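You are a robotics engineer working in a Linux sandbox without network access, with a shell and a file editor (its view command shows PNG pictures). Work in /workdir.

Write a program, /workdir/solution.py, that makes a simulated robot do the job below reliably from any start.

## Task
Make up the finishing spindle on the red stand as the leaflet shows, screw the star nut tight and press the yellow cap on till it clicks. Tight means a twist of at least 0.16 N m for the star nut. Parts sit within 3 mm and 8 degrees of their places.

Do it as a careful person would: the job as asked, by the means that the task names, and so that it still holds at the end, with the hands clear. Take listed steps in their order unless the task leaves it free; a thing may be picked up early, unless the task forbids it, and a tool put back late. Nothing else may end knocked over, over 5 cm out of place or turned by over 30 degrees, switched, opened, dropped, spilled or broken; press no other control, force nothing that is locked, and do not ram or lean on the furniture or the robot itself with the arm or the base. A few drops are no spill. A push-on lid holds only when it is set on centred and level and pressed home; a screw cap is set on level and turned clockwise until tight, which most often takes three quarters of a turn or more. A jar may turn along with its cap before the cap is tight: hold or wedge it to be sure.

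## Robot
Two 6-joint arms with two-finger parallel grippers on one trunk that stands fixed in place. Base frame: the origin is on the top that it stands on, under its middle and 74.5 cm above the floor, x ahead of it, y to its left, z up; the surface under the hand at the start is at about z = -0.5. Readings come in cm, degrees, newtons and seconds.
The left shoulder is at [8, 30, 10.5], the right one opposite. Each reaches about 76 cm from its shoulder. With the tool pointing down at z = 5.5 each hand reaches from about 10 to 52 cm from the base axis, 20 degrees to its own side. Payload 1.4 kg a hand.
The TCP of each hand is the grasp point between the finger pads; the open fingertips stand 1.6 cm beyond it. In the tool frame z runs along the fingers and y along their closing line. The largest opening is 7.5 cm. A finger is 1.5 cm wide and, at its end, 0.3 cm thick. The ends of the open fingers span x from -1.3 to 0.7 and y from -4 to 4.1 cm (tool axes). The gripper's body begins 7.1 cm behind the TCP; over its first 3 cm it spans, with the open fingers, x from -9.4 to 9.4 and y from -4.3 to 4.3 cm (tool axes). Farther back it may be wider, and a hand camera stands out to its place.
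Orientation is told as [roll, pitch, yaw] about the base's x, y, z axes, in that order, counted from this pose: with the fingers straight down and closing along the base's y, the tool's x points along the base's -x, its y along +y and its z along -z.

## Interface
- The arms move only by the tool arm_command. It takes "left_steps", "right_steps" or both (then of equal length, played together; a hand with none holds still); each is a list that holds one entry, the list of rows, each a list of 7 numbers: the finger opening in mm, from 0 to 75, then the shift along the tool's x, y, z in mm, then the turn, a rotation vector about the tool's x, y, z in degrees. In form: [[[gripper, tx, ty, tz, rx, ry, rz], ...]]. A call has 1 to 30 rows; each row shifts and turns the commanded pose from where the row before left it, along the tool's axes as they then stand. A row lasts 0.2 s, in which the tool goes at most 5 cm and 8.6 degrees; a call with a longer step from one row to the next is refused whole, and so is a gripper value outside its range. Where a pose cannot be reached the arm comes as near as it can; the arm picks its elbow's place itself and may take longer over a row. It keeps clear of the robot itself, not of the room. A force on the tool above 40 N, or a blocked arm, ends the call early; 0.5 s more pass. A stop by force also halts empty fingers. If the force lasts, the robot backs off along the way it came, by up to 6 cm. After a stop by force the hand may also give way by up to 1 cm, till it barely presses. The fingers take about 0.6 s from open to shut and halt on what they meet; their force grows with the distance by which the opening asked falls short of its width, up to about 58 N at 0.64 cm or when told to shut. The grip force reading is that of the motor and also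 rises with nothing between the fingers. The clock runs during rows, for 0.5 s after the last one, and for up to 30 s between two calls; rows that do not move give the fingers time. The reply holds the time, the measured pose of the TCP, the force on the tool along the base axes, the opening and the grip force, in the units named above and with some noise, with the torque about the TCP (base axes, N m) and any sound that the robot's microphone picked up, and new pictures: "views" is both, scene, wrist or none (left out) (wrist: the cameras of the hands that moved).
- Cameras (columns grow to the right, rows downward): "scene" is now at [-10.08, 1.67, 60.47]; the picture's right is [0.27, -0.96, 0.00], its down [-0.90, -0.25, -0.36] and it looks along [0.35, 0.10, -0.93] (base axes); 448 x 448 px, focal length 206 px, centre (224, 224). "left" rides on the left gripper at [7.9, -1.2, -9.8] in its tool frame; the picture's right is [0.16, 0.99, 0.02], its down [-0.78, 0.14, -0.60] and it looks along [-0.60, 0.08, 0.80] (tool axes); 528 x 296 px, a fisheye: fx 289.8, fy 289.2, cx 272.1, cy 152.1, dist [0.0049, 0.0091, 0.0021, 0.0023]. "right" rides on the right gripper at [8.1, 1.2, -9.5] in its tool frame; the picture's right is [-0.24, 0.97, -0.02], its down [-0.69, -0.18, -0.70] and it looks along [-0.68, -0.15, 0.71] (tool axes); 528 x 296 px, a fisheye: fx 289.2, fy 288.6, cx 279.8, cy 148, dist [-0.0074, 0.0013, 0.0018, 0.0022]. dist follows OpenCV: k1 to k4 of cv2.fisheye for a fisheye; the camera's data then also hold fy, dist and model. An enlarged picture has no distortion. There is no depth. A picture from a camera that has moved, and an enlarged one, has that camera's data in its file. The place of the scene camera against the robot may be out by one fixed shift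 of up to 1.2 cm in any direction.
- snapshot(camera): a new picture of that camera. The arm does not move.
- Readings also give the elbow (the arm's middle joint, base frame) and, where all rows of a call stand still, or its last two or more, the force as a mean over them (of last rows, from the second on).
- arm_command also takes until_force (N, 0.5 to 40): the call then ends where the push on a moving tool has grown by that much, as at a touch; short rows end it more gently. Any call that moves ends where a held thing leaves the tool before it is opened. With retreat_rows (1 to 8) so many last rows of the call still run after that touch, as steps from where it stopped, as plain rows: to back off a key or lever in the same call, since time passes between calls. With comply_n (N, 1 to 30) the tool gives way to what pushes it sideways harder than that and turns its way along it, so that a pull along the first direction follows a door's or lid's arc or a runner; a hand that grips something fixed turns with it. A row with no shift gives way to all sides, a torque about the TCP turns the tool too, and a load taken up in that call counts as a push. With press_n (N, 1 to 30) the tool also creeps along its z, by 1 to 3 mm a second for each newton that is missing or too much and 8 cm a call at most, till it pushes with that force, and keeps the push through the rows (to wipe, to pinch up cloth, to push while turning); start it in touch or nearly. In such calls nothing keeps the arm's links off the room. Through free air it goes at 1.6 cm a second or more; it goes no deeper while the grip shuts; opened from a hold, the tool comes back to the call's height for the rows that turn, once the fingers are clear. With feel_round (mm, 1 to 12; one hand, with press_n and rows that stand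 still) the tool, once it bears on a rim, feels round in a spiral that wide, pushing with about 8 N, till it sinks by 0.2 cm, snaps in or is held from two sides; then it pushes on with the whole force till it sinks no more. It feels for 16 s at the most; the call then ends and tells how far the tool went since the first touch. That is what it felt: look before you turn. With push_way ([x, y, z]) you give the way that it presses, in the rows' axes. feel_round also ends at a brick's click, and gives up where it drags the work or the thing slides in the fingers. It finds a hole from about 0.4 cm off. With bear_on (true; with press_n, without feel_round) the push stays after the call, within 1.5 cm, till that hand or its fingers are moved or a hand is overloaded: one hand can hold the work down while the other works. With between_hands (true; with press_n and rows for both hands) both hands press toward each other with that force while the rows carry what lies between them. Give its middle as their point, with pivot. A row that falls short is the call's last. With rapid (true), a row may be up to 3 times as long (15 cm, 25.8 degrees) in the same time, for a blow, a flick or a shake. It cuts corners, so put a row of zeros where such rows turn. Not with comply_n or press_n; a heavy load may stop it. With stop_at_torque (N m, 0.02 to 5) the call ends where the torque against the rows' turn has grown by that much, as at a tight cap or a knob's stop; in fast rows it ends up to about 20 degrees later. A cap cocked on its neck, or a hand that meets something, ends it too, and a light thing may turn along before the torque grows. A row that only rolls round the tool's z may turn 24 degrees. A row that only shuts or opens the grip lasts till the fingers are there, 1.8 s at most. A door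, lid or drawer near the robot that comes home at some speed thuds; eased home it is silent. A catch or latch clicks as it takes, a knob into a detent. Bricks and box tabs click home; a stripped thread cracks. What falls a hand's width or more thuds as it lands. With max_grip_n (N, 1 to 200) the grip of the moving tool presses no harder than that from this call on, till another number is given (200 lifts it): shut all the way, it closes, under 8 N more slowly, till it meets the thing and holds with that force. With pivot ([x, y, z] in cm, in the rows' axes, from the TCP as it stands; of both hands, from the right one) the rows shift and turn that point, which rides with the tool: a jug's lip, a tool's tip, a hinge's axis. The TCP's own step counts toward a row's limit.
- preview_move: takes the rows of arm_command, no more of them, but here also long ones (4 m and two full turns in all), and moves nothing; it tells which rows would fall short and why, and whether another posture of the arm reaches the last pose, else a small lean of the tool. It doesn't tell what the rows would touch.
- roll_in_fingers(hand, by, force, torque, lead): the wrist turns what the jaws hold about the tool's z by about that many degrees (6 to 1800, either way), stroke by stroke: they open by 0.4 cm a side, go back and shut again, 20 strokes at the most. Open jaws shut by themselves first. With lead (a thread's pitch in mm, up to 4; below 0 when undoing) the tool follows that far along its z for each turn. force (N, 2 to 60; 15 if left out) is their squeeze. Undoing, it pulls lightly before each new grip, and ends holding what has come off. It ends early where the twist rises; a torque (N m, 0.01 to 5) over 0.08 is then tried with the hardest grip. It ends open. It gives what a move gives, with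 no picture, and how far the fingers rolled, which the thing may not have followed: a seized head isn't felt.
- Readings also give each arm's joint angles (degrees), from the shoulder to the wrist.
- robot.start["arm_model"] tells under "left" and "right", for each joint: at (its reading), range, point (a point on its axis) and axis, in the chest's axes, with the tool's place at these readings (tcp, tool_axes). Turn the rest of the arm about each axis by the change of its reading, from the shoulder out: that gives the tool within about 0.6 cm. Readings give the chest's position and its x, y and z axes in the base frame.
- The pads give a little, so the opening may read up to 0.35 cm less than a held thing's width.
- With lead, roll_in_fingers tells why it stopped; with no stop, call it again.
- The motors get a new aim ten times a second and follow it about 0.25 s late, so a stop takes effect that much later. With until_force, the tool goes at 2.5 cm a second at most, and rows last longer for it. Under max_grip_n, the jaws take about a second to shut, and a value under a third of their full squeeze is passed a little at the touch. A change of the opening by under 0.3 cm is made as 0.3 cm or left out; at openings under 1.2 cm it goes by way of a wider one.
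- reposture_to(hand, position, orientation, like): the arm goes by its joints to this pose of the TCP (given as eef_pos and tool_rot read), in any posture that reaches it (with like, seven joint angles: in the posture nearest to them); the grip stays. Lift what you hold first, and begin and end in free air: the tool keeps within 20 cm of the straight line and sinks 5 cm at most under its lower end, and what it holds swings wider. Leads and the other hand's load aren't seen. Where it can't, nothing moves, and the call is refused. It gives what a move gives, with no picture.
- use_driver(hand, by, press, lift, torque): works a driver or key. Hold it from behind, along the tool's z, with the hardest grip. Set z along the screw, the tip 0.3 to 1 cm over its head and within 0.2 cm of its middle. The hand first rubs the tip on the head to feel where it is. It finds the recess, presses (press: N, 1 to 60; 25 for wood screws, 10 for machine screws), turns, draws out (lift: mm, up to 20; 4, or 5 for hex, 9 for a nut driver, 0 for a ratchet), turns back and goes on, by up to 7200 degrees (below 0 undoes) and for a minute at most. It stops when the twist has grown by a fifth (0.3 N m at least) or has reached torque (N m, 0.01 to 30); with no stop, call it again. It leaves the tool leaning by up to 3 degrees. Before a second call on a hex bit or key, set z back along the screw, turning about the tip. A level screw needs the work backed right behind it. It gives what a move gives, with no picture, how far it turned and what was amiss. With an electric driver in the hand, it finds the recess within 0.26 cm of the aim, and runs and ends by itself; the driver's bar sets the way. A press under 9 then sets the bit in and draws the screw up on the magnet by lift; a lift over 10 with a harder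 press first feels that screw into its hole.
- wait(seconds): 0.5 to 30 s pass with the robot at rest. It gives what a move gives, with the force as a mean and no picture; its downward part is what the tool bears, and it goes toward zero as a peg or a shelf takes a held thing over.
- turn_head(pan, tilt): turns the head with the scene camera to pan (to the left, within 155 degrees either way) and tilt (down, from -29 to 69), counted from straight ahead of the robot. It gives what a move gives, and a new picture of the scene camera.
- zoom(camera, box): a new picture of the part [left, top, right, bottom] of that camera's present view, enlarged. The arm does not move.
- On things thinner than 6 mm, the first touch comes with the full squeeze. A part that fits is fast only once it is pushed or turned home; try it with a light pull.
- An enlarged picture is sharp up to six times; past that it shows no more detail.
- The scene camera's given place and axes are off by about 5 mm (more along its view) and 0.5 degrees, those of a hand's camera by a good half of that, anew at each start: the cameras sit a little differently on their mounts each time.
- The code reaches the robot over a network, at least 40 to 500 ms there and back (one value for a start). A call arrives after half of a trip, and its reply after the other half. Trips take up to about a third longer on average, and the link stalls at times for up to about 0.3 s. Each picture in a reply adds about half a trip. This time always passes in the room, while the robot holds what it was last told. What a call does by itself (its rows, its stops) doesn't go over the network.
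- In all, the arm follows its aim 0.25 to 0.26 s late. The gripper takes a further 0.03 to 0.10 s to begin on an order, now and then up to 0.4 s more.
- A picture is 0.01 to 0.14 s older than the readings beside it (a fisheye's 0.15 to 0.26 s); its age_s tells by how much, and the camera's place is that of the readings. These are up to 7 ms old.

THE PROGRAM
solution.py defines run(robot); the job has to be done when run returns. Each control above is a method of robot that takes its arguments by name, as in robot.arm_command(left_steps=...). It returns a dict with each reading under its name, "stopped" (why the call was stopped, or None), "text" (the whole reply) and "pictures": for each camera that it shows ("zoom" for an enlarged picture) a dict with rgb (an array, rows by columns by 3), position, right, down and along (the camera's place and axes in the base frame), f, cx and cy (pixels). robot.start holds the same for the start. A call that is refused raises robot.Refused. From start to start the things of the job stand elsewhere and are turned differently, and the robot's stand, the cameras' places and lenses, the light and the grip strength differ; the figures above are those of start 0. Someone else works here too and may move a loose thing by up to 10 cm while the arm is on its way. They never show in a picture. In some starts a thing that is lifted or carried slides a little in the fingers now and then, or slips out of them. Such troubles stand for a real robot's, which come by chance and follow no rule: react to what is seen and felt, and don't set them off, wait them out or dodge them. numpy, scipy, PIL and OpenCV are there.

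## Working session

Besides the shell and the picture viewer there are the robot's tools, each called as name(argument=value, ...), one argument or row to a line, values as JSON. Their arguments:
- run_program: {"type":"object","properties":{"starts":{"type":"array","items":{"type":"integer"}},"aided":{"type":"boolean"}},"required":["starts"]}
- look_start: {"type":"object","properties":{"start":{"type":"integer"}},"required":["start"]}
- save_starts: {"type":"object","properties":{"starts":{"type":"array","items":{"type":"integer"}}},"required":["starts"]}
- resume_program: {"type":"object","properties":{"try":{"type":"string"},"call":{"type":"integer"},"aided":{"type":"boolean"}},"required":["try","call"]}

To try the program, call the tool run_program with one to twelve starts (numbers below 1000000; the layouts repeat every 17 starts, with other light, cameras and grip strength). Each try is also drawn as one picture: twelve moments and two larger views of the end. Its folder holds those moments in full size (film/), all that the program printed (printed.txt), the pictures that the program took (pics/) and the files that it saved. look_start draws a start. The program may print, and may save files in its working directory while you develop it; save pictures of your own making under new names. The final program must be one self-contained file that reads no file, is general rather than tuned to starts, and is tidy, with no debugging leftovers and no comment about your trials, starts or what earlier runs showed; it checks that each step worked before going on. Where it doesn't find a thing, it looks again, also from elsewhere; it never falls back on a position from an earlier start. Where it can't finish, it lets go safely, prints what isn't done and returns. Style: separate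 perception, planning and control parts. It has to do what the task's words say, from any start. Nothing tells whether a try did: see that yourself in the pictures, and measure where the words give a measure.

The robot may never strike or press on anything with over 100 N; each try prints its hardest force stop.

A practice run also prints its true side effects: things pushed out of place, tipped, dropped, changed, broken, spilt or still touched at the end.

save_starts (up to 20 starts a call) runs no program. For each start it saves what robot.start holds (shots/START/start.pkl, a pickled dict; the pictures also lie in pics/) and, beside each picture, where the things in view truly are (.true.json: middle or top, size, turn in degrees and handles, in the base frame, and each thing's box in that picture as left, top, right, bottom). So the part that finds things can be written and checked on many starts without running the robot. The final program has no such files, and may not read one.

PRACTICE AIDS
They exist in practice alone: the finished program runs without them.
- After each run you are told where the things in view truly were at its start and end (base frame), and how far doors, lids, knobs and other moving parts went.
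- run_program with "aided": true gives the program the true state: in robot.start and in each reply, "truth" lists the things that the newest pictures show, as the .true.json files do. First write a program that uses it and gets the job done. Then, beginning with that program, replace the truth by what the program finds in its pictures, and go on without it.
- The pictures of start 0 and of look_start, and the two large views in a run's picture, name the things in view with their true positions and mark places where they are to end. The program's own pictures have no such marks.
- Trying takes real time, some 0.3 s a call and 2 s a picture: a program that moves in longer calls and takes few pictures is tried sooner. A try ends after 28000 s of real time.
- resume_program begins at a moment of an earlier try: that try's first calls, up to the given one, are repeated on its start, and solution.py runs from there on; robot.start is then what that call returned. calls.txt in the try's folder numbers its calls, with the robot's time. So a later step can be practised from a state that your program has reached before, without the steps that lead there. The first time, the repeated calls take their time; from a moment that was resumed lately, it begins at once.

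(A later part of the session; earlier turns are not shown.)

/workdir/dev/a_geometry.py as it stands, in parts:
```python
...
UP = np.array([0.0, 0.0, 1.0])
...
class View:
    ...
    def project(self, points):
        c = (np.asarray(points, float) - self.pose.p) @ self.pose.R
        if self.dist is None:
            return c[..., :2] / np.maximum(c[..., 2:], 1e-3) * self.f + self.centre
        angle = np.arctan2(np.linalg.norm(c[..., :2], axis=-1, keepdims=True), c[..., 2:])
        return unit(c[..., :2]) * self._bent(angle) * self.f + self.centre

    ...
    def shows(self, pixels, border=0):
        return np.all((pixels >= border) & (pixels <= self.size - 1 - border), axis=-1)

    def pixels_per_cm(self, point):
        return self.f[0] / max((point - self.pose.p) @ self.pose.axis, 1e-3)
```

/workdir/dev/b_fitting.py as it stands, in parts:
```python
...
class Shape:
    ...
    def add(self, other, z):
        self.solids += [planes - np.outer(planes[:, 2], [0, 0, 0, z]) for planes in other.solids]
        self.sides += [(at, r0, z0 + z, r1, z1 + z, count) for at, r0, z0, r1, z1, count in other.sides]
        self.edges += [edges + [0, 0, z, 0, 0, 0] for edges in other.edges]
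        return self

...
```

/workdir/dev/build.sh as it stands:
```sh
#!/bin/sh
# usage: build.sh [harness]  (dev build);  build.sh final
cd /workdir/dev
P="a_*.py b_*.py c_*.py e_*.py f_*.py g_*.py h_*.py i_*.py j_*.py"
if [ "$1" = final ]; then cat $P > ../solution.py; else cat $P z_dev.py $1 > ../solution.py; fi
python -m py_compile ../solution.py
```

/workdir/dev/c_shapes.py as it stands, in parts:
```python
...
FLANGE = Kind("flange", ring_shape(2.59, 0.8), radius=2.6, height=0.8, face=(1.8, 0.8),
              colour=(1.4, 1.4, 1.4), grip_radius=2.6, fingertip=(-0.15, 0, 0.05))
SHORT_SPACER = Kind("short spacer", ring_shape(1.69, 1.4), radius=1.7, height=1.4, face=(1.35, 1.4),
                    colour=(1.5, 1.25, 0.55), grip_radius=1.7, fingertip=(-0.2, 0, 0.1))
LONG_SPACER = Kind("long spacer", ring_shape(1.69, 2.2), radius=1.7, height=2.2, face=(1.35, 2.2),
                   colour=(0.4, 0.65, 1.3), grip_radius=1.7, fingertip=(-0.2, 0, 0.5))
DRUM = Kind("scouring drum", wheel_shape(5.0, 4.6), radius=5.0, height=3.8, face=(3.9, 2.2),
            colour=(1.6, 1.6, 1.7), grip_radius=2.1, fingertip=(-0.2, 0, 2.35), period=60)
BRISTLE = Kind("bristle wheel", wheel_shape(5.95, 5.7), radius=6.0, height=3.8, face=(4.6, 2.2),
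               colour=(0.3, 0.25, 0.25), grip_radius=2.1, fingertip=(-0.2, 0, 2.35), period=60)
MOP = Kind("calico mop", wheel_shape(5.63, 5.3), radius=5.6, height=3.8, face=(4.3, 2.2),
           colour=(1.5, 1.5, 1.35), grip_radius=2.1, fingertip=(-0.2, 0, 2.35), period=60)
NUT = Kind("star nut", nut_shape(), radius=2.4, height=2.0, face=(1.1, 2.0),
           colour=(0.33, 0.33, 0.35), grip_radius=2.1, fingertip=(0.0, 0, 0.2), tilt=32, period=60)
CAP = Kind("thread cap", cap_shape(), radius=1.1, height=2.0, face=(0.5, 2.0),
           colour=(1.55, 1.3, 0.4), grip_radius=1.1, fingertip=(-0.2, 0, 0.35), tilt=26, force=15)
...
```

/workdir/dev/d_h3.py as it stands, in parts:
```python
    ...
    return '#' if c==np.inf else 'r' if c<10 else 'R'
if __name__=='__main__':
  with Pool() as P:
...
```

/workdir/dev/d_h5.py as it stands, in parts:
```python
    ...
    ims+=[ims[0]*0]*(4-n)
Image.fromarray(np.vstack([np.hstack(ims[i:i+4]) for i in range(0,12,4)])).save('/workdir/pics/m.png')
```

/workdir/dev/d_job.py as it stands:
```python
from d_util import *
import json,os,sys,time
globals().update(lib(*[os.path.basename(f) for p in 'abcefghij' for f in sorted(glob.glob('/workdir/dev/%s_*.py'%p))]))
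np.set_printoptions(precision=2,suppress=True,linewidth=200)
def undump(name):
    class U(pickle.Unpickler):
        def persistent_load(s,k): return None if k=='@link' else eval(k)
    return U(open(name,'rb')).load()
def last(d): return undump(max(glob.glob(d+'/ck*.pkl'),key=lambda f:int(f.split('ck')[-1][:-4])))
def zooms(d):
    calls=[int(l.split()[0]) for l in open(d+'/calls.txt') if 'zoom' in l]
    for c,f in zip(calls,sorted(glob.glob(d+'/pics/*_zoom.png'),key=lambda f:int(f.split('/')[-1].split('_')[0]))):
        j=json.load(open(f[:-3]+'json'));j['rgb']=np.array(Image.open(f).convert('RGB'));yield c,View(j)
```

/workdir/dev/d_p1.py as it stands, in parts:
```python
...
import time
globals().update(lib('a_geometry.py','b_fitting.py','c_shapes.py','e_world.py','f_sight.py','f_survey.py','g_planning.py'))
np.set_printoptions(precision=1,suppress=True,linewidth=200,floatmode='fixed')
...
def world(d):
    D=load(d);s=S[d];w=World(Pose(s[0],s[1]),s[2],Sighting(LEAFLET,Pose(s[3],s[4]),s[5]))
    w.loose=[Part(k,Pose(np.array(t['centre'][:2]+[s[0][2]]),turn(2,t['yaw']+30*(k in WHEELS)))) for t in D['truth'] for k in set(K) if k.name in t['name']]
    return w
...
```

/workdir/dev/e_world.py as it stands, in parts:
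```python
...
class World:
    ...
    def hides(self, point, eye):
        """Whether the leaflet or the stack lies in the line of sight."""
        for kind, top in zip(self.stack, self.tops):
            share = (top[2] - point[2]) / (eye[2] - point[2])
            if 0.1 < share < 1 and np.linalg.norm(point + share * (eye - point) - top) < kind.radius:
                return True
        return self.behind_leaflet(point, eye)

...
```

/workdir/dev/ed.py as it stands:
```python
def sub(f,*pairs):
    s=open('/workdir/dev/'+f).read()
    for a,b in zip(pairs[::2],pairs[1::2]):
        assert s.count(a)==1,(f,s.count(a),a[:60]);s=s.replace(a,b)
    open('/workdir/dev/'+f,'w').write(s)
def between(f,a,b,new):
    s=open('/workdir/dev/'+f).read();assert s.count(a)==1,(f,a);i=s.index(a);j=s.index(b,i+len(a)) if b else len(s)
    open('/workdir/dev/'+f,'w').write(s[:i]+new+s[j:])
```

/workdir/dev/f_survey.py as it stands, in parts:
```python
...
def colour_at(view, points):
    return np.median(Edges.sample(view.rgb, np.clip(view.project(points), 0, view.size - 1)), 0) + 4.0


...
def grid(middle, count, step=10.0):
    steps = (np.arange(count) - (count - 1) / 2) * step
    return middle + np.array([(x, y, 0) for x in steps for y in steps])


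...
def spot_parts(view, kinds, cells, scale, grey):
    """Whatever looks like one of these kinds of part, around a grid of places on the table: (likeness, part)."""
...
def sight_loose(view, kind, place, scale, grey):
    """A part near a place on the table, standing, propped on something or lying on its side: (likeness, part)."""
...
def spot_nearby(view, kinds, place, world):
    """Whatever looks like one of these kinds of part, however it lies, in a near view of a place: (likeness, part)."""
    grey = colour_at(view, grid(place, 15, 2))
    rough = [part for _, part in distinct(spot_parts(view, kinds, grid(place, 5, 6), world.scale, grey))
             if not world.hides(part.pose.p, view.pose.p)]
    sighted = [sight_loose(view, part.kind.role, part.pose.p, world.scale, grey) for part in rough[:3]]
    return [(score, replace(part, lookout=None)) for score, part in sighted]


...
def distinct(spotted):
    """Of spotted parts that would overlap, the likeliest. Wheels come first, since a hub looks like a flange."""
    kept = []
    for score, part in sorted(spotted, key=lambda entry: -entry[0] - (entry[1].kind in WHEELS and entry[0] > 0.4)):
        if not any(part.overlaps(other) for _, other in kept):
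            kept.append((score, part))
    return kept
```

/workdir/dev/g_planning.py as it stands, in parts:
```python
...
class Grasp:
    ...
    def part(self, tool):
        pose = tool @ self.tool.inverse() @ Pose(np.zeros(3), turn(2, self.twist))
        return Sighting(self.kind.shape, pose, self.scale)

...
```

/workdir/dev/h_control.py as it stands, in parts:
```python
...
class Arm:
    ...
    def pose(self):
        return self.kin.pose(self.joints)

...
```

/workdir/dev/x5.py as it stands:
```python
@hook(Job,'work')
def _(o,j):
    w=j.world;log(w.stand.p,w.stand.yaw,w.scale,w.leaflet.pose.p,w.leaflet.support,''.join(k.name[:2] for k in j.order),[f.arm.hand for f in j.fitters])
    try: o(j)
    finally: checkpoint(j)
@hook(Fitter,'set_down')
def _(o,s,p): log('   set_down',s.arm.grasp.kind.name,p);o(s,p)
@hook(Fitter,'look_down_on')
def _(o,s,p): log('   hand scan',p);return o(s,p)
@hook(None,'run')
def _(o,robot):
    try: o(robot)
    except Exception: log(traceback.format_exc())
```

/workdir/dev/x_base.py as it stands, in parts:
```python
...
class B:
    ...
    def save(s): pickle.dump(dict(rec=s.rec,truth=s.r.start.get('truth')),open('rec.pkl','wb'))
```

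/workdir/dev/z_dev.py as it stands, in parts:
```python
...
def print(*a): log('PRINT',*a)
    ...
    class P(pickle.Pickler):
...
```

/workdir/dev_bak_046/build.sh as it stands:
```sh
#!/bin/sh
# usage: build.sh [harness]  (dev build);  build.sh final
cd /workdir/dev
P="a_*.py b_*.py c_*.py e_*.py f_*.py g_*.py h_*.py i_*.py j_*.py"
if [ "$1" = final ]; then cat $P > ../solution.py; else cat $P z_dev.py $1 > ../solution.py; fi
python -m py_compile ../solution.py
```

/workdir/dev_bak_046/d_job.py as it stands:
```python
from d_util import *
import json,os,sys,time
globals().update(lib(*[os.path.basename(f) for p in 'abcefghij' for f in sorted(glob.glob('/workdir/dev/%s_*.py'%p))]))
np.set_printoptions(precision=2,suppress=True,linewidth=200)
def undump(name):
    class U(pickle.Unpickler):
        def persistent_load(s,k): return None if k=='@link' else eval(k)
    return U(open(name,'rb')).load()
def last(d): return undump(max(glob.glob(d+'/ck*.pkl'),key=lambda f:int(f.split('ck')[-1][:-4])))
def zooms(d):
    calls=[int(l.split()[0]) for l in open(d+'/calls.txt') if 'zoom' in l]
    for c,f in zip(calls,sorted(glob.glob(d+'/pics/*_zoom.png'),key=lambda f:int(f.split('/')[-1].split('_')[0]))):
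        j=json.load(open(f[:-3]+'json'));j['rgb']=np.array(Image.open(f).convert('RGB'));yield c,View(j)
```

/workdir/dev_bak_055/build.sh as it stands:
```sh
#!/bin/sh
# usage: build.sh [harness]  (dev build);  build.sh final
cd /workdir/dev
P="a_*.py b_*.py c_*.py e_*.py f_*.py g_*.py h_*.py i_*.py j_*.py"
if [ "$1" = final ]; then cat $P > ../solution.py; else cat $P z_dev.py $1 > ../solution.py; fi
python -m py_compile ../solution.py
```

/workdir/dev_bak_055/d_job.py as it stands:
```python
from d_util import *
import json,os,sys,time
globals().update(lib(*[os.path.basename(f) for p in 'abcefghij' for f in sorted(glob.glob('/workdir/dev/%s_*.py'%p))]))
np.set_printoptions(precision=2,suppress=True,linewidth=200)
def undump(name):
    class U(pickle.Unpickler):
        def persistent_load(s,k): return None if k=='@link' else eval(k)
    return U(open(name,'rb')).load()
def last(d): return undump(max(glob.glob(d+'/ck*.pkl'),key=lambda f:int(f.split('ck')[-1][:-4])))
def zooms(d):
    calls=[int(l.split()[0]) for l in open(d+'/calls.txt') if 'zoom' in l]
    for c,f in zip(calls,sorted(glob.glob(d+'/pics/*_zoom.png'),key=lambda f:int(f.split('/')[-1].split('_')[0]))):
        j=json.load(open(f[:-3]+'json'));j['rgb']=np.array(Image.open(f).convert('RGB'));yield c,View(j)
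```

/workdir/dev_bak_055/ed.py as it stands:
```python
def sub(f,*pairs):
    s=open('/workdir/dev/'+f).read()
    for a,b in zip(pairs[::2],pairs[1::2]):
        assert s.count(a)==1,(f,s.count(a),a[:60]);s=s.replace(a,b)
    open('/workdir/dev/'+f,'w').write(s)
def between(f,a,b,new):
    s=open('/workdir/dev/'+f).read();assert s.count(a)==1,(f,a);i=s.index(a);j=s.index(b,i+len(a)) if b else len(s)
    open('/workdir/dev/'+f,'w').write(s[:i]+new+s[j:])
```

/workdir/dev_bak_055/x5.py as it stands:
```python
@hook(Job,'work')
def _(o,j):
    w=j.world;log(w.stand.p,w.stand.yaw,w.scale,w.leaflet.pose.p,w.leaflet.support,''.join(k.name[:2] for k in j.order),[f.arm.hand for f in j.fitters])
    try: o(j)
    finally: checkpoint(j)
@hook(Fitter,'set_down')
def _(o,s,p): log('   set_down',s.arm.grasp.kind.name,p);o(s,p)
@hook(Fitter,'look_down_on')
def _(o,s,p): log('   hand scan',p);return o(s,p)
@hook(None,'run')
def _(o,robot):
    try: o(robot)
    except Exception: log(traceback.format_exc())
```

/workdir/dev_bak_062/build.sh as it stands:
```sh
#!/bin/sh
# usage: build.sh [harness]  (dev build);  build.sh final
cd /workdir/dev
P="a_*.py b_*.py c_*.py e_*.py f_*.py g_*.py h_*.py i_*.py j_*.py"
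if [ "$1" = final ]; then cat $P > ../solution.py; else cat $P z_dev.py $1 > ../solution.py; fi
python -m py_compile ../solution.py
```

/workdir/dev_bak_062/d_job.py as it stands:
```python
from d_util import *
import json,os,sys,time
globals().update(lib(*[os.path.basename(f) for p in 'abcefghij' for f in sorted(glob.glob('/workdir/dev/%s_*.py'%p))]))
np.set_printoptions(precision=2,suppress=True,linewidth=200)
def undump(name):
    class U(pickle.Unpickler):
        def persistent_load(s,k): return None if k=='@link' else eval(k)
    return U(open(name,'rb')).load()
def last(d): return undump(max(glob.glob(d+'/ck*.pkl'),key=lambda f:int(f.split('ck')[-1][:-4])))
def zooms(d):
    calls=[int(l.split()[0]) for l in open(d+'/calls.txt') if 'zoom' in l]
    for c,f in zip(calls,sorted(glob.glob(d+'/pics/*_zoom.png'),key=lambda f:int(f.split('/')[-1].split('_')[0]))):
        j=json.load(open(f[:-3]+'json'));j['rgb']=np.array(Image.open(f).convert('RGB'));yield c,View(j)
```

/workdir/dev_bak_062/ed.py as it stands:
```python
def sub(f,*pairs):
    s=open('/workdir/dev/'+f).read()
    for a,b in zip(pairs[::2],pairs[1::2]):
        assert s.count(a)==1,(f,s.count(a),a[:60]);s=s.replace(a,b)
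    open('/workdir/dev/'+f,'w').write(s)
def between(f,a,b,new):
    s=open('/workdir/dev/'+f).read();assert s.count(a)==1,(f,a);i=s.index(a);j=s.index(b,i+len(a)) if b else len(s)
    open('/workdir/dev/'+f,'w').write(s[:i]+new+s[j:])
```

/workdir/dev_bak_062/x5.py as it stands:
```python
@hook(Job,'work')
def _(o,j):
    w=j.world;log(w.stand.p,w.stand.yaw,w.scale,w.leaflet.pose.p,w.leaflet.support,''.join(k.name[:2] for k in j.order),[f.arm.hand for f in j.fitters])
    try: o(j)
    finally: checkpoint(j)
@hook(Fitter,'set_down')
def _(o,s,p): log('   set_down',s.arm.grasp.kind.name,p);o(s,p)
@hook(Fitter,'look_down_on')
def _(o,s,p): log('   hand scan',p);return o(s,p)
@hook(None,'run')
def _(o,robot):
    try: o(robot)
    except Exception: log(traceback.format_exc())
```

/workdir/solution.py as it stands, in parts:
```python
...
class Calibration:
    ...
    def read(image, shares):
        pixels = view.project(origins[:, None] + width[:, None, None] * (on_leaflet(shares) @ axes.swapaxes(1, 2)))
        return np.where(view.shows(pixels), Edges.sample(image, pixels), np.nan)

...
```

```bash
cd /workdir/dev && cat > d_h8.py <<'E'
from d_job import *
from multiprocessing import Pool
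K=[FLANGE,SHORT_SPACER,LONG_SPACER,DRUM,BRISTLE,MOP,NUT,CAP]
def one(f):
    view,place,w=undump(f);out=[]
    for k in K:
        for s,p in spot_nearby(view,[k],place,w):
            if s>0.45 and np.linalg.norm(p.pose.p-w.stand.p)>=4:
                u,v=view.project(p.pose.p+.5*UP).astype(int);im=np.pad(view.rgb,((80,80),(80,80),(0,0)))
                u,v=np.clip([u,v],0,527);c=cv2.resize(im[v:v+160,u:u+160],(110,110));cv2.putText(c,'%s %.2f'%(k.name[:7],s),(1,11),0,.4,(0,255,0) if s>.52 else (255,255,0),1)
                out.append((k.name,s,c,any(map(p.overlaps,w.loose))))
    return out
if __name__=='__main__':
    fs,seen=[],set()
    for f in sorted(glob.glob('/workdir/runs/0[678]*/hs*.pkl')):
        v,p,w=undump(f);key=(f.split('start')[1][:3],*(v.pose.p/4).round())
        if key not in seen: seen.add(key);fs.append(f)
    print(len(fs),flush=True)
    with Pool(2) as P: r=sorted((x for o in P.map(one,fs) for x in o if not x[3]),key=lambda x:(x[0],-x[1]))
    ims=[x[2] for x in r];print(len(ims));ims+=[ims[0]*0]*(-len(ims)%10)
    Image.fromarray(np.vstack([np.hstack(ims[i:i+10]) for i in range(0,len(ims),10)])).save('/workdir/pics/m.png')
E
time python d_h8.py
```

```text
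38
40
real	3m15.785s
user	5m55.266s
sys	0m13.064s
```

View /workdir/pics/m.png

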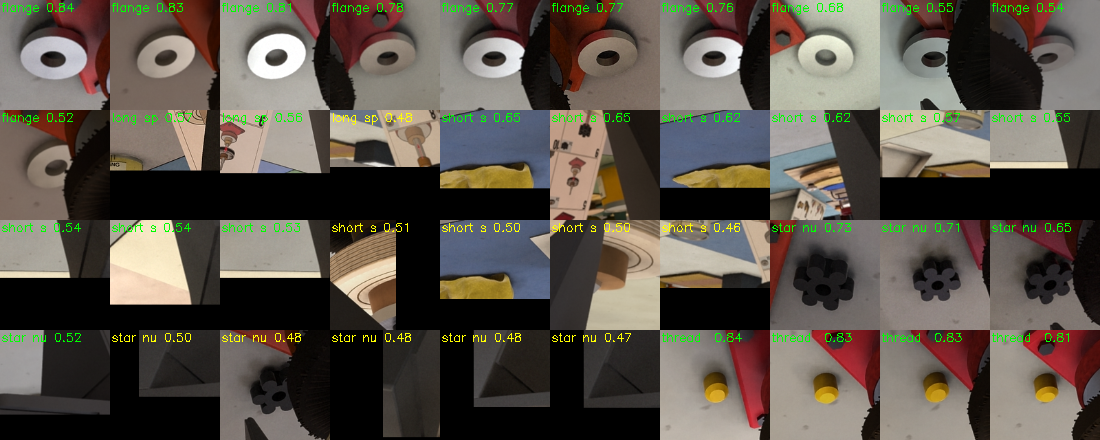

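```bash
cd /workdir/dev && python - <<'E'
import sys;sys.path.insert(0,'/workdir/dev')
from ed import sub
sub('f_survey.py','''    grey = colour_at(view, grid(place, 15, 2))
    rough = [part for _, part in distinct(spot_parts(view, kinds, grid(place, 5, 6), world.scale, grey))
             if not world.hides(part.pose.p, view.pose.p)]
    sighted = [sight_loose(view, part.kind.role, part.pose.p, world.scale, grey) for part in rough[:3]]
    return [(score, replace(part, lookout=None)) for score, part in sighted]
''','''
    def in_sight(point):
        whole = view.shows(view.project(point + UP), 2.5 * view.pixels_per_cm(point))
        return whole and np.linalg.norm(point - place) < 20 and not world.hides(point, view.pose.p)

    grey = colour_at(view, grid(place, 15, 2))
    spotted = distinct(spot_parts(view, kinds, grid(place, 5, 6), world.scale, grey))
    rough = [part for _, part in spotted if in_sight(part.pose.p)]
    sighted = [sight_loose(view, part.kind.role, part.pose.p, world.scale, grey) for part in rough[:3]]
    return [(score, replace(part, lookout=None)) for score, part in sighted if in_sight(part.pose.p)]
''')
E
time python d_h8.py
```

```text
38
19
real	3m1.288s
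user	5m36.647s
sys	0m11.581s
```

View /workdir/pics/m.png

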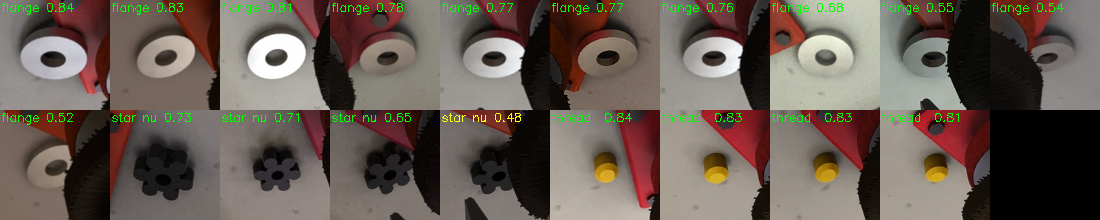

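```bash
cd /workdir && cp -r dev dev_bak_081 && dev/build.sh x5.py && echo built
```

```text
built
```

run_program(
  starts=[619,620,621,623,624,625,626,627,628,629,630,631],
)

```text
start 619: the program ran to its end; ended at 1052 s after 597 calls; force stops 0; side effects: none; picture: runs/081_start619/film.png
truly, at the start (base frame, cm): spindle flange middle [28.4, 22.8, -0.6], turned 51.0 degrees; scouring drum middle [8.3, -13.9, 0.9], turned -34.0 degrees; short spacer middle [26.1, -2.9, -0.3], turned 73.0 degrees; bristle wheel middle [33.4, 54.1, 0.9], turned 117.0 degrees; long spacer middle [31.0, 37.4, 0.1], turned 122.0 degrees; calico mop middle [32.4, -14.4, 0.9], turned 32.0 degrees; spindle flange middle [36.5, 0.7, -0.6], turned 21.0 degrees; star nut middle [16.9, 2.7, 0.0], turned -111.0 degrees; thread cap middle [23.1, 34.7, 0.0], turned 27.0 degrees; spindle leaflet middle [59.7, 15.8, 12.2], turned -106.0 degrees; burnishing wax tin middle [65.7, -46.8, 2.1], turned -134.0 degrees
truly, at the end (base frame, cm): spindle flange middle [28.3, 10.9, 17.5], turned 99.0 degrees; scouring drum middle [28.3, 10.9, 4.5], turned 25.0 degrees; bristle wheel middle [28.3, 10.9, 9.5], turned 25.0 degrees; long spacer middle [28.4, 10.9, 12.4], turned 55.0 degrees; calico mop middle [28.3, 10.9, 15.3], turned 24.0 degrees; spindle flange middle [28.4, 10.9, 2.3], turned 49.0 degrees; star nut middle [28.4, 10.9, 18.9], turned 136.0 degrees; thread cap middle [28.4, 10.9, 21.1], turned -70.0 degrees; spindle leaflet middle [59.7, 15.8, 12.2], turned -106.0 degrees

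start 620: the program ran to its end; ended at 1390 s after 666 calls; force stops 0; side effects: none; picture: runs/081_start620/film.png
truly, at the start (base frame, cm): spindle flange middle [29.2, 10.6, 0.1], turned -155.0 degrees; scouring drum middle [30.3, -54.7, 1.6], turned -59.0 degrees; short spacer middle [13.4, -23.6, 0.4], turned -166.0 degrees; bristle wheel middle [24.4, 37.4, 1.6], turned -35.0 degrees; long spacer middle [16.4, 4.7, 0.8], turned -21.0 degrees; calico mop middle [31.8, -36.4, 1.6], turned 51.0 degrees; spindle flange middle [30.7, -23.0, 0.1], turned 117.0 degrees; star nut middle [32.8, 1.1, 0.7], turned 81.0 degrees; thread cap middle [12.0, 11.8, 0.7], turned 90.0 degrees; spindle leaflet middle [55.7, -3.9, 12.4], turned -102.0 degrees; sandal footbed middle [43.4, 61.0, 2.8], turned 11.0 degrees; burnishing wax tin middle [58.5, -57.3, 2.7], turned -135.0 degrees; jute platform middle [41.0, 72.8, 1.8], turned 11.0 degrees
truly, at the end (base frame, cm): spindle flange middle [26.1, -9.0, 3.1], turned 177.0 degrees; scouring drum middle [26.1, -8.9, 5.4], turned 26.0 degrees; bristle wheel middle [26.1, -8.9, 10.5], turned -154.0 degrees; calico mop middle [26.1, -8.9, 16.4], turned 147.0 degrees; spindle flange middle [26.1, -8.9, 18.6], turned 157.0 degrees; star nut middle [26.1, -8.9, 20.1], turned 160.0 degrees; thread cap middle [26.1, -8.9, 22.4], turned 44.0 degrees; sandal footbed middle [43.4, 61.0, 2.8], turned 11.0 degrees

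start 621: the program ran to its end; ended at 1142 s after 703 calls; force stops 0; side effects: none; picture: runs/081_start621/film.png
truly, at the start (base frame, cm): spindle flange middle [20.0, -13.8, -0.3], turned 158.0 degrees; scouring drum middle [46.6, -49.6, 1.1], turned 24.0 degrees; short spacer middle [10.5, -1.3, -0.1], turned 58.0 degrees; bristle wheel middle [30.2, 22.8, 1.1], turned 109.0 degrees; long spacer middle [37.9, 1.4, 0.3], turned -139.0 degrees; calico mop middle [32.5, -35.7, 1.1], turned 45.0 degrees; spindle flange middle [16.8, -26.3, -0.3], turned 66.0 degrees; star nut middle [23.8, 11.1, 0.2], turned -109.0 degrees; thread cap middle [23.8, 5.7, 0.2], turned 7.0 degrees; spindle leaflet middle [53.8, 5.8, 12.5], turned -90.0 degrees; burnishing wax tin middle [66.9, -45.7, 2.3], turned -101.0 degrees
truly, at the end (base frame, cm): scouring drum middle [27.3, -3.7, 4.8], turned 93.0 degrees; bristle wheel middle [27.3, -3.7, 9.8], turned 93.0 degrees; long spacer middle [27.4, -3.6, 12.7], turned -131.0 degrees; calico mop middle [27.3, -3.7, 15.6], turned 154.0 degrees; spindle flange middle [27.3, -3.7, 17.8], turned 145.0 degrees; star nut middle [27.3, -3.7, 19.2], turned -129.0 degrees; thread cap middle [27.3, -3.7, 21.5], turned 20.0 degrees; spindle leaflet middle [53.8, 5.8, 12.5], turned -90.0 degrees

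start 623: the program ran to its end; ended at 1162 s after 695 calls; force stops 0; side effects: none; picture: runs/081_start623/film.png
truly, at the start (base frame, cm): spindle flange middle [36.9, 15.6, -0.1], turned -109.0 degrees; scouring drum middle [25.7, -26.7, 1.3], turned 179.0 degrees; short spacer middle [11.0, -18.0, 0.1], turned -36.0 degrees; bristle wheel middle [39.4, 37.0, 1.3], turned -61.0 degrees; long spacer middle [29.7, 39.3, 0.5], turned -57.0 degrees; calico mop middle [23.1, -43.6, 1.3], turned 167.0 degrees; spindle flange middle [35.6, -11.0, -0.1], turned -19.0 degrees; star nut middle [25.3, 25.1, 0.4], turned -81.0 degrees; thread cap middle [13.7, 1.6, 0.4], turned 8.0 degrees; spindle leaflet middle [55.2, -14.6, 11.8], turned -83.0 degrees; burnishing wax tin middle [60.3, -51.4, 2.2], turned -123.0 degrees; sandal footbed middle [43.6, 70.2, 2.4], turned -6.0 degrees
truly, at the end (base frame, cm): spindle flange middle [24.9, -5.2, 2.8], turned -155.0 degrees; scouring drum middle [25.0, -5.3, 5.1], turned -96.0 degrees; bristle wheel middle [25.0, -5.3, 10.3], turned -157.0 degrees; long spacer middle [25.0, -5.3, 13.2], turned -134.0 degrees; calico mop middle [25.0, -5.3, 16.2], turned -96.0 degrees; spindle flange middle [25.0, -5.3, 18.5], turned -90.0 degrees; star nut middle [25.0, -5.3, 20.0], turned -151.0 degrees; thread cap middle [25.0, -5.3, 22.3], turned -18.0 degrees; spindle leaflet middle [55.2, -14.6, 11.8], turned -83.0 degrees

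start 624: the program ran to its end; ended at 1054 s after 630 calls; force stops 0; side effects: none; picture: runs/081_start624/film.png
truly, at the start (base frame, cm): spindle flange middle [19.5, -19.1, -0.1], turned 173.0 degrees; scouring drum middle [39.0, -23.0, 1.2], turned -128.0 degrees; short spacer middle [24.8, 10.0, 0.1], turned -64.0 degrees; bristle wheel middle [37.1, 47.1, 1.2], turned 11.0 degrees; long spacer middle [36.1, 3.1, 0.5], turned 84.0 degrees; calico mop middle [43.7, -41.3, 1.2], turned -78.0 degrees; spindle flange middle [26.0, -32.7, -0.1], turned -100.0 degrees; star nut middle [14.7, 21.8, 0.4], turned -40.0 degrees; thread cap middle [31.4, 8.0, 0.4], turned 105.0 degrees; spindle leaflet middle [57.5, -10.1, 11.8], turned -84.0 degrees; burnishing wax tin middle [62.6, -47.7, 2.7], turned -48.0 degrees; sandal footbed middle [33.5, 72.4, 2.6], turned 2.0 degrees
truly, at the end (base frame, cm): scouring drum middle [26.0, -4.1, 4.8], turned -28.0 degrees; short spacer middle [26.1, -4.0, 7.2], turned -59.0 degrees; bristle wheel middle [26.1, -4.1, 9.6], turned -89.0 degrees; long spacer middle [26.1, -4.1, 12.3], turned 86.0 degrees; calico mop middle [26.1, -4.1, 15.1], turned -28.0 degrees; spindle flange middle [26.0, -4.1, 17.2], turned 2.0 degrees; star nut middle [26.0, -4.1, 18.6], turned 104.0 degrees; thread cap middle [26.0, -4.1, 20.7], turned 75.0 degrees; spindle leaflet middle [57.5, -10.1, 11.8], turned -84.0 degrees

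start 625: the program ran to its end; ended at 1251 s after 685 calls; force stops 0; side effects: none; picture: runs/081_start625/film.png
truly, at the start (base frame, cm): spindle flange middle [7.0, 11.5, 0.1], turned 122.0 degrees; scouring drum middle [29.6, -29.6, 1.5], turned -107.0 degrees; short spacer middle [24.2, -5.5, 0.4], turned -162.0 degrees; bristle wheel middle [32.7, 29.1, 1.5], turned -31.0 degrees; long spacer middle [28.5, -3.2, 0.8], turned 60.0 degrees; calico mop middle [5.3, -50.3, 1.5], turned 114.0 degrees; spindle flange middle [26.7, -53.9, 0.1], turned 46.0 degrees; star nut middle [25.4, 7.8, 0.7], turned 49.0 degrees; thread cap middle [7.3, -8.5, 0.7], turned -131.0 degrees; spindle leaflet middle [50.3, -21.7, 12.9], turned -93.0 degrees; sandal footbed middle [23.6, 58.4, 2.4], turned -15.0 degrees; burnishing wax tin middle [53.4, -64.1, 2.8], turned -115.0 degrees; jute platform middle [26.5, 68.8, 1.5], turned -15.0 degrees; parts board middle [27.6, 68.4, 1.3], turned -105.0 degrees; valet box leaflet middle [81.3, -15.5, 12.9], turned 77.0 degrees
truly, at the end (base frame, cm): spindle flange middle [19.8, -16.5, 18.4], turned 58.0 degrees; scouring drum middle [19.9, -16.6, 5.3], turned -31.0 degrees; bristle wheel middle [19.8, -16.6, 10.3], turned -91.0 degrees; long spacer middle [19.9, -16.6, 13.2], turned 37.0 degrees; calico mop middle [19.8, -16.6, 16.2], turned -31.0 degrees; star nut middle [19.8, -16.6, 19.9], turned 113.0 degrees; thread cap middle [19.8, -16.6, 22.1], turned -131.0 degrees; spindle leaflet middle [50.3, -21.7, 12.9], turned -93.0 degrees; sandal footbed middle [23.6, 58.4, 2.4], turned -15.0 degrees

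start 626: the program ran to its end; ended at 1115 s after 669 calls; force stops 0; side effects: none; picture: runs/081_start626/film.png
truly, at the start (base frame, cm): spindle flange middle [21.7, 9.5, 0.2], turned -131.0 degrees; scouring drum middle [19.3, -24.8, 1.6], turned -97.0 degrees; short spacer middle [15.1, -4.5, 0.5], turned -149.0 degrees; bristle wheel middle [35.0, 40.1, 1.6], turned -24.0 degrees; long spacer middle [38.9, 4.4, 0.9], turned 116.0 degrees; calico mop middle [26.3, -57.1, 1.6], turned -132.0 degrees; spindle flange middle [35.8, -25.2, 0.2], turned 112.0 degrees; star nut middle [34.6, 24.1, 0.8], turned 128.0 degrees; thread cap middle [12.5, -14.6, 0.8], turned 131.0 degrees; spindle leaflet middle [54.2, -5.2, 13.0], turned -100.0 degrees; burnishing wax tin middle [63.5, -55.0, 3.1], turned -149.0 degrees; sandal footbed middle [36.6, 65.6, 2.8], turned -1.0 degrees
truly, at the end (base frame, cm): scouring drum middle [25.1, -11.0, 5.1], turned -91.0 degrees; bristle wheel middle [25.1, -11.0, 9.9], turned -92.0 degrees; long spacer middle [25.0, -11.0, 12.7], turned 85.0 degrees; calico mop middle [25.1, -11.1, 15.5], turned -30.0 degrees; spindle flange middle [25.0, -11.1, 17.6], turned 153.0 degrees; star nut middle [25.1, -11.0, 19.0], turned -49.0 degrees; thread cap middle [25.1, -11.0, 21.1], turned 148.0 degrees

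start 627: the program ran to its end; ended at 1410 s after 727 calls; force stops 0; side effects: none; picture: runs/081_start627/film.png
truly, at the start (base frame, cm): spindle flange middle [32.9, -20.4, -0.4], turned -158.0 degrees; scouring drum middle [18.7, -28.4, 1.1], turned -153.0 degrees; short spacer middle [44.2, -39.9, -0.1], turned 153.0 degrees; bristle wheel middle [25.2, 30.8, 1.1], turned -58.0 degrees; long spacer middle [1.5, 15.8, 0.3], turned -165.0 degrees; calico mop middle [27.5, -52.0, 1.1], turned 90.0 degrees; spindle flange middle [29.2, -13.2, -0.4], turned -9.0 degrees; star nut middle [33.0, 51.9, 0.2], turned -150.0 degrees; thread cap middle [34.2, 22.0, 0.2], turned -20.0 degrees; spindle leaflet middle [51.3, 7.0, 13.3], turned -88.0 degrees; burnishing wax tin middle [66.4, -43.3, 2.1], turned 133.0 degrees
truly, at the end (base frame, cm): scouring drum middle [25.4, -2.4, 4.8], turned -85.0 degrees; bristle wheel middle [25.4, -2.4, 10.0], turned -145.0 degrees; calico mop middle [25.4, -2.4, 15.9], turned -145.0 degrees; spindle flange middle [25.4, -2.3, 18.2], turned -55.0 degrees; star nut middle [25.4, -2.4, 19.7], turned 38.0 degrees; thread cap middle [25.4, -2.4, 21.9], turned -62.0 degrees; spindle leaflet middle [51.3, 7.0, 13.3], turned -88.0 degrees

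start 628: the program ran to its end; ended at 1080 s after 614 calls; force stops 0; side effects: none; picture: runs/081_start628/film.png
truly, at the start (base frame, cm): spindle flange middle [39.6, 0.8, -0.6], turned 58.0 degrees; scouring drum middle [26.2, -45.8, 0.8], turned -46.0 degrees; short spacer middle [37.7, -18.4, -0.3], turned -103.0 degrees; bristle wheel middle [33.5, 29.6, 0.8], turned 63.0 degrees; long spacer middle [18.1, -43.0, 0.0], turned 107.0 degrees; calico mop middle [21.1, -64.8, 0.8], turned -82.0 degrees; spindle flange middle [28.6, -5.8, -0.6], turned -130.0 degrees; star nut middle [45.1, 5.5, -0.1], turned 101.0 degrees; thread cap middle [20.7, 2.9, -0.1], turned -178.0 degrees; spindle leaflet middle [58.9, -20.4, 12.0], turned -83.0 degrees; sandal footbed middle [40.0, 51.8, 1.8], turned 21.0 degrees; jute platform middle [36.2, 62.0, 0.9], turned 21.0 degrees; parts board middle [37.3, 62.4, 0.7], turned -69.0 degrees
truly, at the end (base frame, cm): spindle flange middle [27.6, -19.5, 16.8], turned 26.0 degrees; scouring drum middle [27.6, -19.5, 4.3], turned 31.0 degrees; bristle wheel middle [27.6, -19.5, 9.1], turned 32.0 degrees; calico mop middle [27.6, -19.5, 14.7], turned -28.0 degrees; spindle flange middle [27.6, -19.5, 2.2], turned -121.0 degrees; star nut middle [27.6, -19.5, 18.2], turned -180.0 degrees; thread cap middle [27.6, -19.5, 20.3], turned 141.0 degrees; spindle leaflet middle [58.9, -20.4, 12.0], turned -83.0 degrees; sandal footbed middle [40.0, 51.8, 1.8], turned 21.0 degrees; jute platform middle [36.2, 62.0, 0.9], turned 21.0 degrees

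start 629: the program ran to its end; ended at 1332 s after 704 calls; force stops 0; side effects: none; picture: runs/081_start629/film.png
truly, at the start (base frame, cm): spindle flange middle [44.7, 37.1, -0.1], turned 48.0 degrees; scouring drum middle [-1.9, 17.0, 1.3], turned 95.0 degrees; short spacer middle [8.1, 14.9, 0.2], turned -50.0 degrees; bristle wheel middle [69.5, 25.7, 1.3], turned -54.0 degrees; long spacer middle [29.1, 31.2, 0.6], turned 152.0 degrees; calico mop middle [-12.7, -1.2, 1.3], turned -101.0 degrees; spindle flange middle [41.5, 2.8, -0.1], turned -140.0 degrees; star nut middle [32.1, 2.6, 0.5], turned -118.0 degrees; thread cap middle [21.7, 3.6, 0.5], turned -61.0 degrees; spindle leaflet middle [40.5, -13.8, 13.4], turned -170.0 degrees; valet box leaflet middle [37.9, -49.1, 13.4], turned 16.0 degrees
truly, at the end (base frame, cm): spindle flange middle [30.8, 14.0, 2.7], turned 12.0 degrees; scouring drum middle [30.8, 14.0, 4.9], turned -115.0 degrees; bristle wheel middle [30.8, 14.0, 9.8], turned -54.0 degrees; long spacer middle [30.8, 14.1, 12.6], turned 95.0 degrees; calico mop middle [30.8, 14.0, 15.5], turned -55.0 degrees; spindle flange middle [30.7, 14.0, 17.6], turned -175.0 degrees; star nut middle [30.8, 14.0, 19.0], turned -63.0 degrees; thread cap middle [30.8, 14.0, 21.2], turned -32.0 degrees; spindle leaflet middle [40.5, -13.8, 13.4], turned -170.0 degrees; valet box leaflet middle [37.9, -49.1, 13.4], turned 16.0 degrees

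start 630: the program ran to its end; ended at 1162 s after 665 calls; force stops 0; side effects: none; picture: runs/081_start630/film.png
truly, at the start (base frame, cm): spindle flange middle [47.2, 22.3, 0.1], turned -164.0 degrees; scouring drum middle [19.5, -25.4, 1.6], turned 175.0 degrees; short spacer middle [15.3, 22.3, 0.4], turned 17.0 degrees; bristle wheel middle [25.7, -49.4, 1.6], turned -74.0 degrees; long spacer middle [11.5, -8.4, 0.8], turned 55.0 degrees; calico mop middle [18.9, 37.1, 1.6], turned -89.0 degrees; spindle flange middle [33.1, -21.9, 0.1], turned 42.0 degrees; star nut middle [36.5, 20.0, 0.7], turned 122.0 degrees; thread cap middle [28.6, 11.3, 0.7], turned -34.0 degrees; spindle leaflet middle [57.5, -5.9, 13.0], turned -86.0 degrees; burnishing wax tin middle [59.6, -53.8, 2.7], turned -147.0 degrees; sandal footbed middle [43.0, 70.5, 2.8], turned -6.0 degrees
truly, at the end (base frame, cm): spindle flange middle [25.5, -4.4, 3.0], turned 157.0 degrees; scouring drum middle [25.5, -4.4, 5.3], turned -156.0 degrees; bristle wheel middle [25.5, -4.4, 10.4], turned 25.0 degrees; calico mop middle [25.5, -4.4, 16.2], turned 144.0 degrees; spindle flange middle [25.5, -4.4, 18.4], turned 76.0 degrees; star nut middle [25.5, -4.4, 19.9], turned 70.0 degrees; thread cap middle [25.5, -4.4, 22.1], turned -53.0 degrees

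start 631: the program ran to its end; ended at 1124 s after 677 calls; force stops 0; side effects: none; picture: runs/081_start631/film.png
truly, at the start (base frame, cm): spindle flange middle [26.8, -0.7, 0.0], turned -159.0 degrees; scouring drum middle [15.8, -49.9, 1.5], turned 103.0 degrees; short spacer middle [25.2, -38.6, 0.3], turned -122.0 degrees; bristle wheel middle [36.8, -52.1, 1.5], turned 141.0 degrees; long spacer middle [20.0, 14.1, 0.7], turned -60.0 degrees; calico mop middle [39.0, 19.8, 1.5], turned -144.0 degrees; spindle flange middle [21.3, -9.6, 0.0], turned 117.0 degrees; star nut middle [40.0, -12.3, 0.6], turned 67.0 degrees; thread cap middle [12.3, -1.1, 0.6], turned 93.0 degrees; spindle leaflet middle [57.8, -10.8, 12.0], turned -76.0 degrees; sandal footbed middle [30.7, 55.2, 2.4], turned 5.0 degrees; jute platform middle [29.7, 66.2, 1.5], turned 5.0 degrees; parts board middle [30.9, 66.3, 1.3], turned -85.0 degrees; sole cement tin middle [77.8, 40.7, 4.8], turned 152.0 degrees
truly, at the end (base frame, cm): scouring drum middle [25.6, -20.5, 5.3], turned -146.0 degrees; bristle wheel middle [25.5, -20.5, 10.4], turned 154.0 degrees; calico mop middle [25.6, -20.5, 16.4], turned 154.0 degrees; spindle flange middle [25.6, -20.5, 18.7], turned 170.0 degrees; star nut middle [25.5, -20.5, 20.1], turned 129.0 degrees; thread cap middle [25.5, -20.5, 22.4], turned 31.0 degrees; sandal footbed middle [30.7, 55.2, 2.4], turned 5.0 degrees; spindle leaflet middle [57.8, -10.8, 12.0], turned -76.0 degrees
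```

```bash
cd /workdir && ./lss runs/081_*
```

```text
#619 |sta L0 h1.1 T0.67 |thr L3 snap DONE
#620 p p5 mvR24 set_down |sta L4 h1.4 T0.61 |thr R2 snap DONE
#621 |cal R1 [SLIP] hNone R1 |fla p26 NONE mvR7 set_down R0 |sta L0 h1.2 T0.9 |thr L5 snap DONE
#623 p mvR5 |sho L16 mvR4 |cal R2 [the right arm : out of reach.] set_down hNone R0 |sta L3 h1.4 T0.85 |thr R1 snap DONE
#624 |sco R4 [SLIP] hNone R6 |sta p4 R18 p6 mvL14 h1.0 T0.73 |thr L1 snap DONE
#625 |fla R15 p9 |sco R18 mvR0 set_down L4 |cal p3 R11 |fla p2 R2 |sta R2 h1.3 T0.71 |thr R6 snap DONE
#626 |sta L1 h1.2 T0.75 |thr L3 snap DONE
#627 |sco p4 L12 |lon p3 R18 p21 mvR12 |sta L0 h1.5 T0.75 |thr L1 snap DONE
#628 |fla R10 p3 |sta R0 h1.2 T0.74 |thr R1 snap DONE
#629 mvL7 set_down |sco p3 L16 |bri L6 [SLIP] hNone L8 |sta L7 h1.4 T0.79 |thr L1 snap DONE
#630 mvL1 |sta L0 h1.3 T0.77 |thr L1 snap DONE
#631 |sho R13 p3 |fla p1 R13 |sta R5 h1.3 T0.8 |thr R6 snap DONE
```

```bash
cd /workdir && dev/build.sh final && cp solution.py dev/final_v5.txt && wc -l solution.py && awk 'length>120{print FILENAME": "FNR": "length}' solution.py; grep -n "open(\|pickle\|imwrite\|truth\|DEV\b\|log(" solution.py | grep -v np.log | head; python - <<'E'
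import ast,re
s=open('/workdir/solution.py').read();t=ast.parse(s)
names=[n.name for n in ast.walk(t) if isinstance(n,(ast.FunctionDef,ast.ClassDef))]+[a.asname or a.name for n in t.body if isinstance(n,(ast.Import,ast.ImportFrom)) for a in n.names]
print('unused:',[n for n in names if len(re.findall(r'\b'+n+r'\b',s))<2 and not n.startswith('__')])
E
diff dev/final_v4.txt solution.py | grep '^>' | cut -c3-
```

```text
2312 solution.py
unused: ['run']
def spot_nearby(view, kinds, place, world):
    """Whatever looks like one of these kinds of part, however it lies, in a near view of a place: (likeness, part)."""

    def in_sight(point):
        whole = view.shows(view.project(point + UP), 2.5 * view.pixels_per_cm(point))
        return whole and np.linalg.norm(point - place) < 20 and not world.hides(point, view.pose.p)

    grey = colour_at(view, grid(place, 15, 2))
    spotted = distinct(spot_parts(view, kinds, grid(place, 5, 6), world.scale, grey))
    rough = [part for _, part in spotted if in_sight(part.pose.p)]
    sighted = [sight_loose(view, part.kind.role, part.pose.p, world.scale, grey) for part in rough[:3]]
    return [(score, replace(part, lookout=None)) for score, part in sighted if in_sight(part.pose.p)]


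        tools = [(grasp.on(pose, azimuth), heading(azimuth)) for azimuth in azimuths]
        *low, over, behind = (self.strain([tool.shifted(z * UP - back * ahead) for tool, ahead in tools],
                                          hand_balls(grasp.opening, fingertips=z > 3))
    def rakings(self, part, shifts):
        """Ways to draw a part by one of some (cost, shift) with the tips of the shut fingers: (cost, tool, shift)."""
        balls, hook = hand_balls(0, fingertips=False), part.pose((part.kind.height - 0.45) * UP)
        rim, starts, options = part.pose(lifted(polygon(part.kind.radius, 8), 0)), [], []
        for azimuth, tilt, roll in itertools.product(self.azimuths(hook, 15), (10, 25, 40), range(-45, 46, 15)):
            tool = Pose(hook, turn(2, azimuth) @ turn(0, roll) @ hand_axes(0, tilt)) @ Pose(-FINGERTIP * UP)
            over = tool.shifted(4 * UP)
            hidden = np.mean([self.world.hides(point, over(CAMERA_BALL[:3] * [1, 0, 1])) for point in rim])
            starts.append((self.strain([tool, over], balls).sum() + 30 * hidden + np.hypot(tilt, roll) / 10, tool))
        for (cost, tool), (later, shift) in itertools.product(sorted(starts, key=itemgetter(0))[:12], shifts):
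            poses = [tool.shifted(shift / 2), tool.shifted(shift), tool.shifted(shift + 4 * UP)]
            options.append((cost + self.strain(poses, balls).sum() + later, tool, shift))
        return [option for option in options if option[0] < np.inf]

                 for distance, tilt in [(22, 15), (17, 5), (13, -5), (26, 25)]
                 for azimuth in self.planner().azimuths(place, 20)]
        self.arm.grip(OPEN)
        self.go_and_face(poses, place + lifted(polygon(7, 16), 0))
    def rake(self, part, tool, shift):
        """Set the tips of the shut fingers into a part's bore, or on its top, and draw it along."""
        arm, pose = self.arm, part.pose
        self.travel(tool.shifted(4 * UP))
        for doubt, height in ((3.0, 2.5), (0.8, 1.5)):
            pose = self.see_part(part, pose, doubt)
            arm.move(tool.shifted(pose.p - part.pose.p + height * UP))
        arm.settle(0.15)
        part.pose = pose.shifted(shift)
        self.world.forget(part)
        for step in (-2.2 * UP, shift, 4.7 * UP):
            arm.move(arm.aim.shifted(step), 0.5, free=False)

        place = np.append(place[:2], self.world.table)
                    spotted = spot_nearby(fitter.look_down_on(place), self.missing(kinds), place, self.world)
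        for place in [world.stand.p + 13 * heading(bearing(world.stand.p - eye)), (14, 46), (14, -46)]:
            self.scan_by_hand([kind], place)
    def draw_out(self, part):
        """Draw a part that no hand has room to grip to where one has."""
        planners, shifts = [fitter.planner(part) for fitter in self.fitters], []
        for place in lifted(polygon(5, 12, at=part.pose.p[:2]), self.world.table):
            there = replace(part, pose=Pose(place, part.pose.R).upright())
            taking = min((cost for planner in planners for cost, *_ in planner.picks(there, False)), default=np.inf)
            shifts.append((taking + 10 * self.world.crowding(place, part.kind.radius), place - part.pose.p))
        options = [(*raking, fitter) for fitter, planner in zip(self.fitters, planners)
                   for raking in planner.rakings(part, shifts)]
        for _, tool, shift, fitter in sorted(options, key=itemgetter(0))[:30]:
            fitter.arm.grip(0)
            if fitter.can_visit([tool.shifted(4 * UP), tool, tool.shifted(shift)], 0.7):
                return fitter.rake(part, tool, shift)
        raise Trouble(f"the {part.kind.name} is out of reach")

            if not (moves and fitter) and self.relay(parts, cost):
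                continue
            if fitter:
                fitter.pick(*pick)
                return fitter
            self.draw_out(parts[0])
        raise Trouble(f"the {kind.name} cannot be taken in a way that lets it go on")
```

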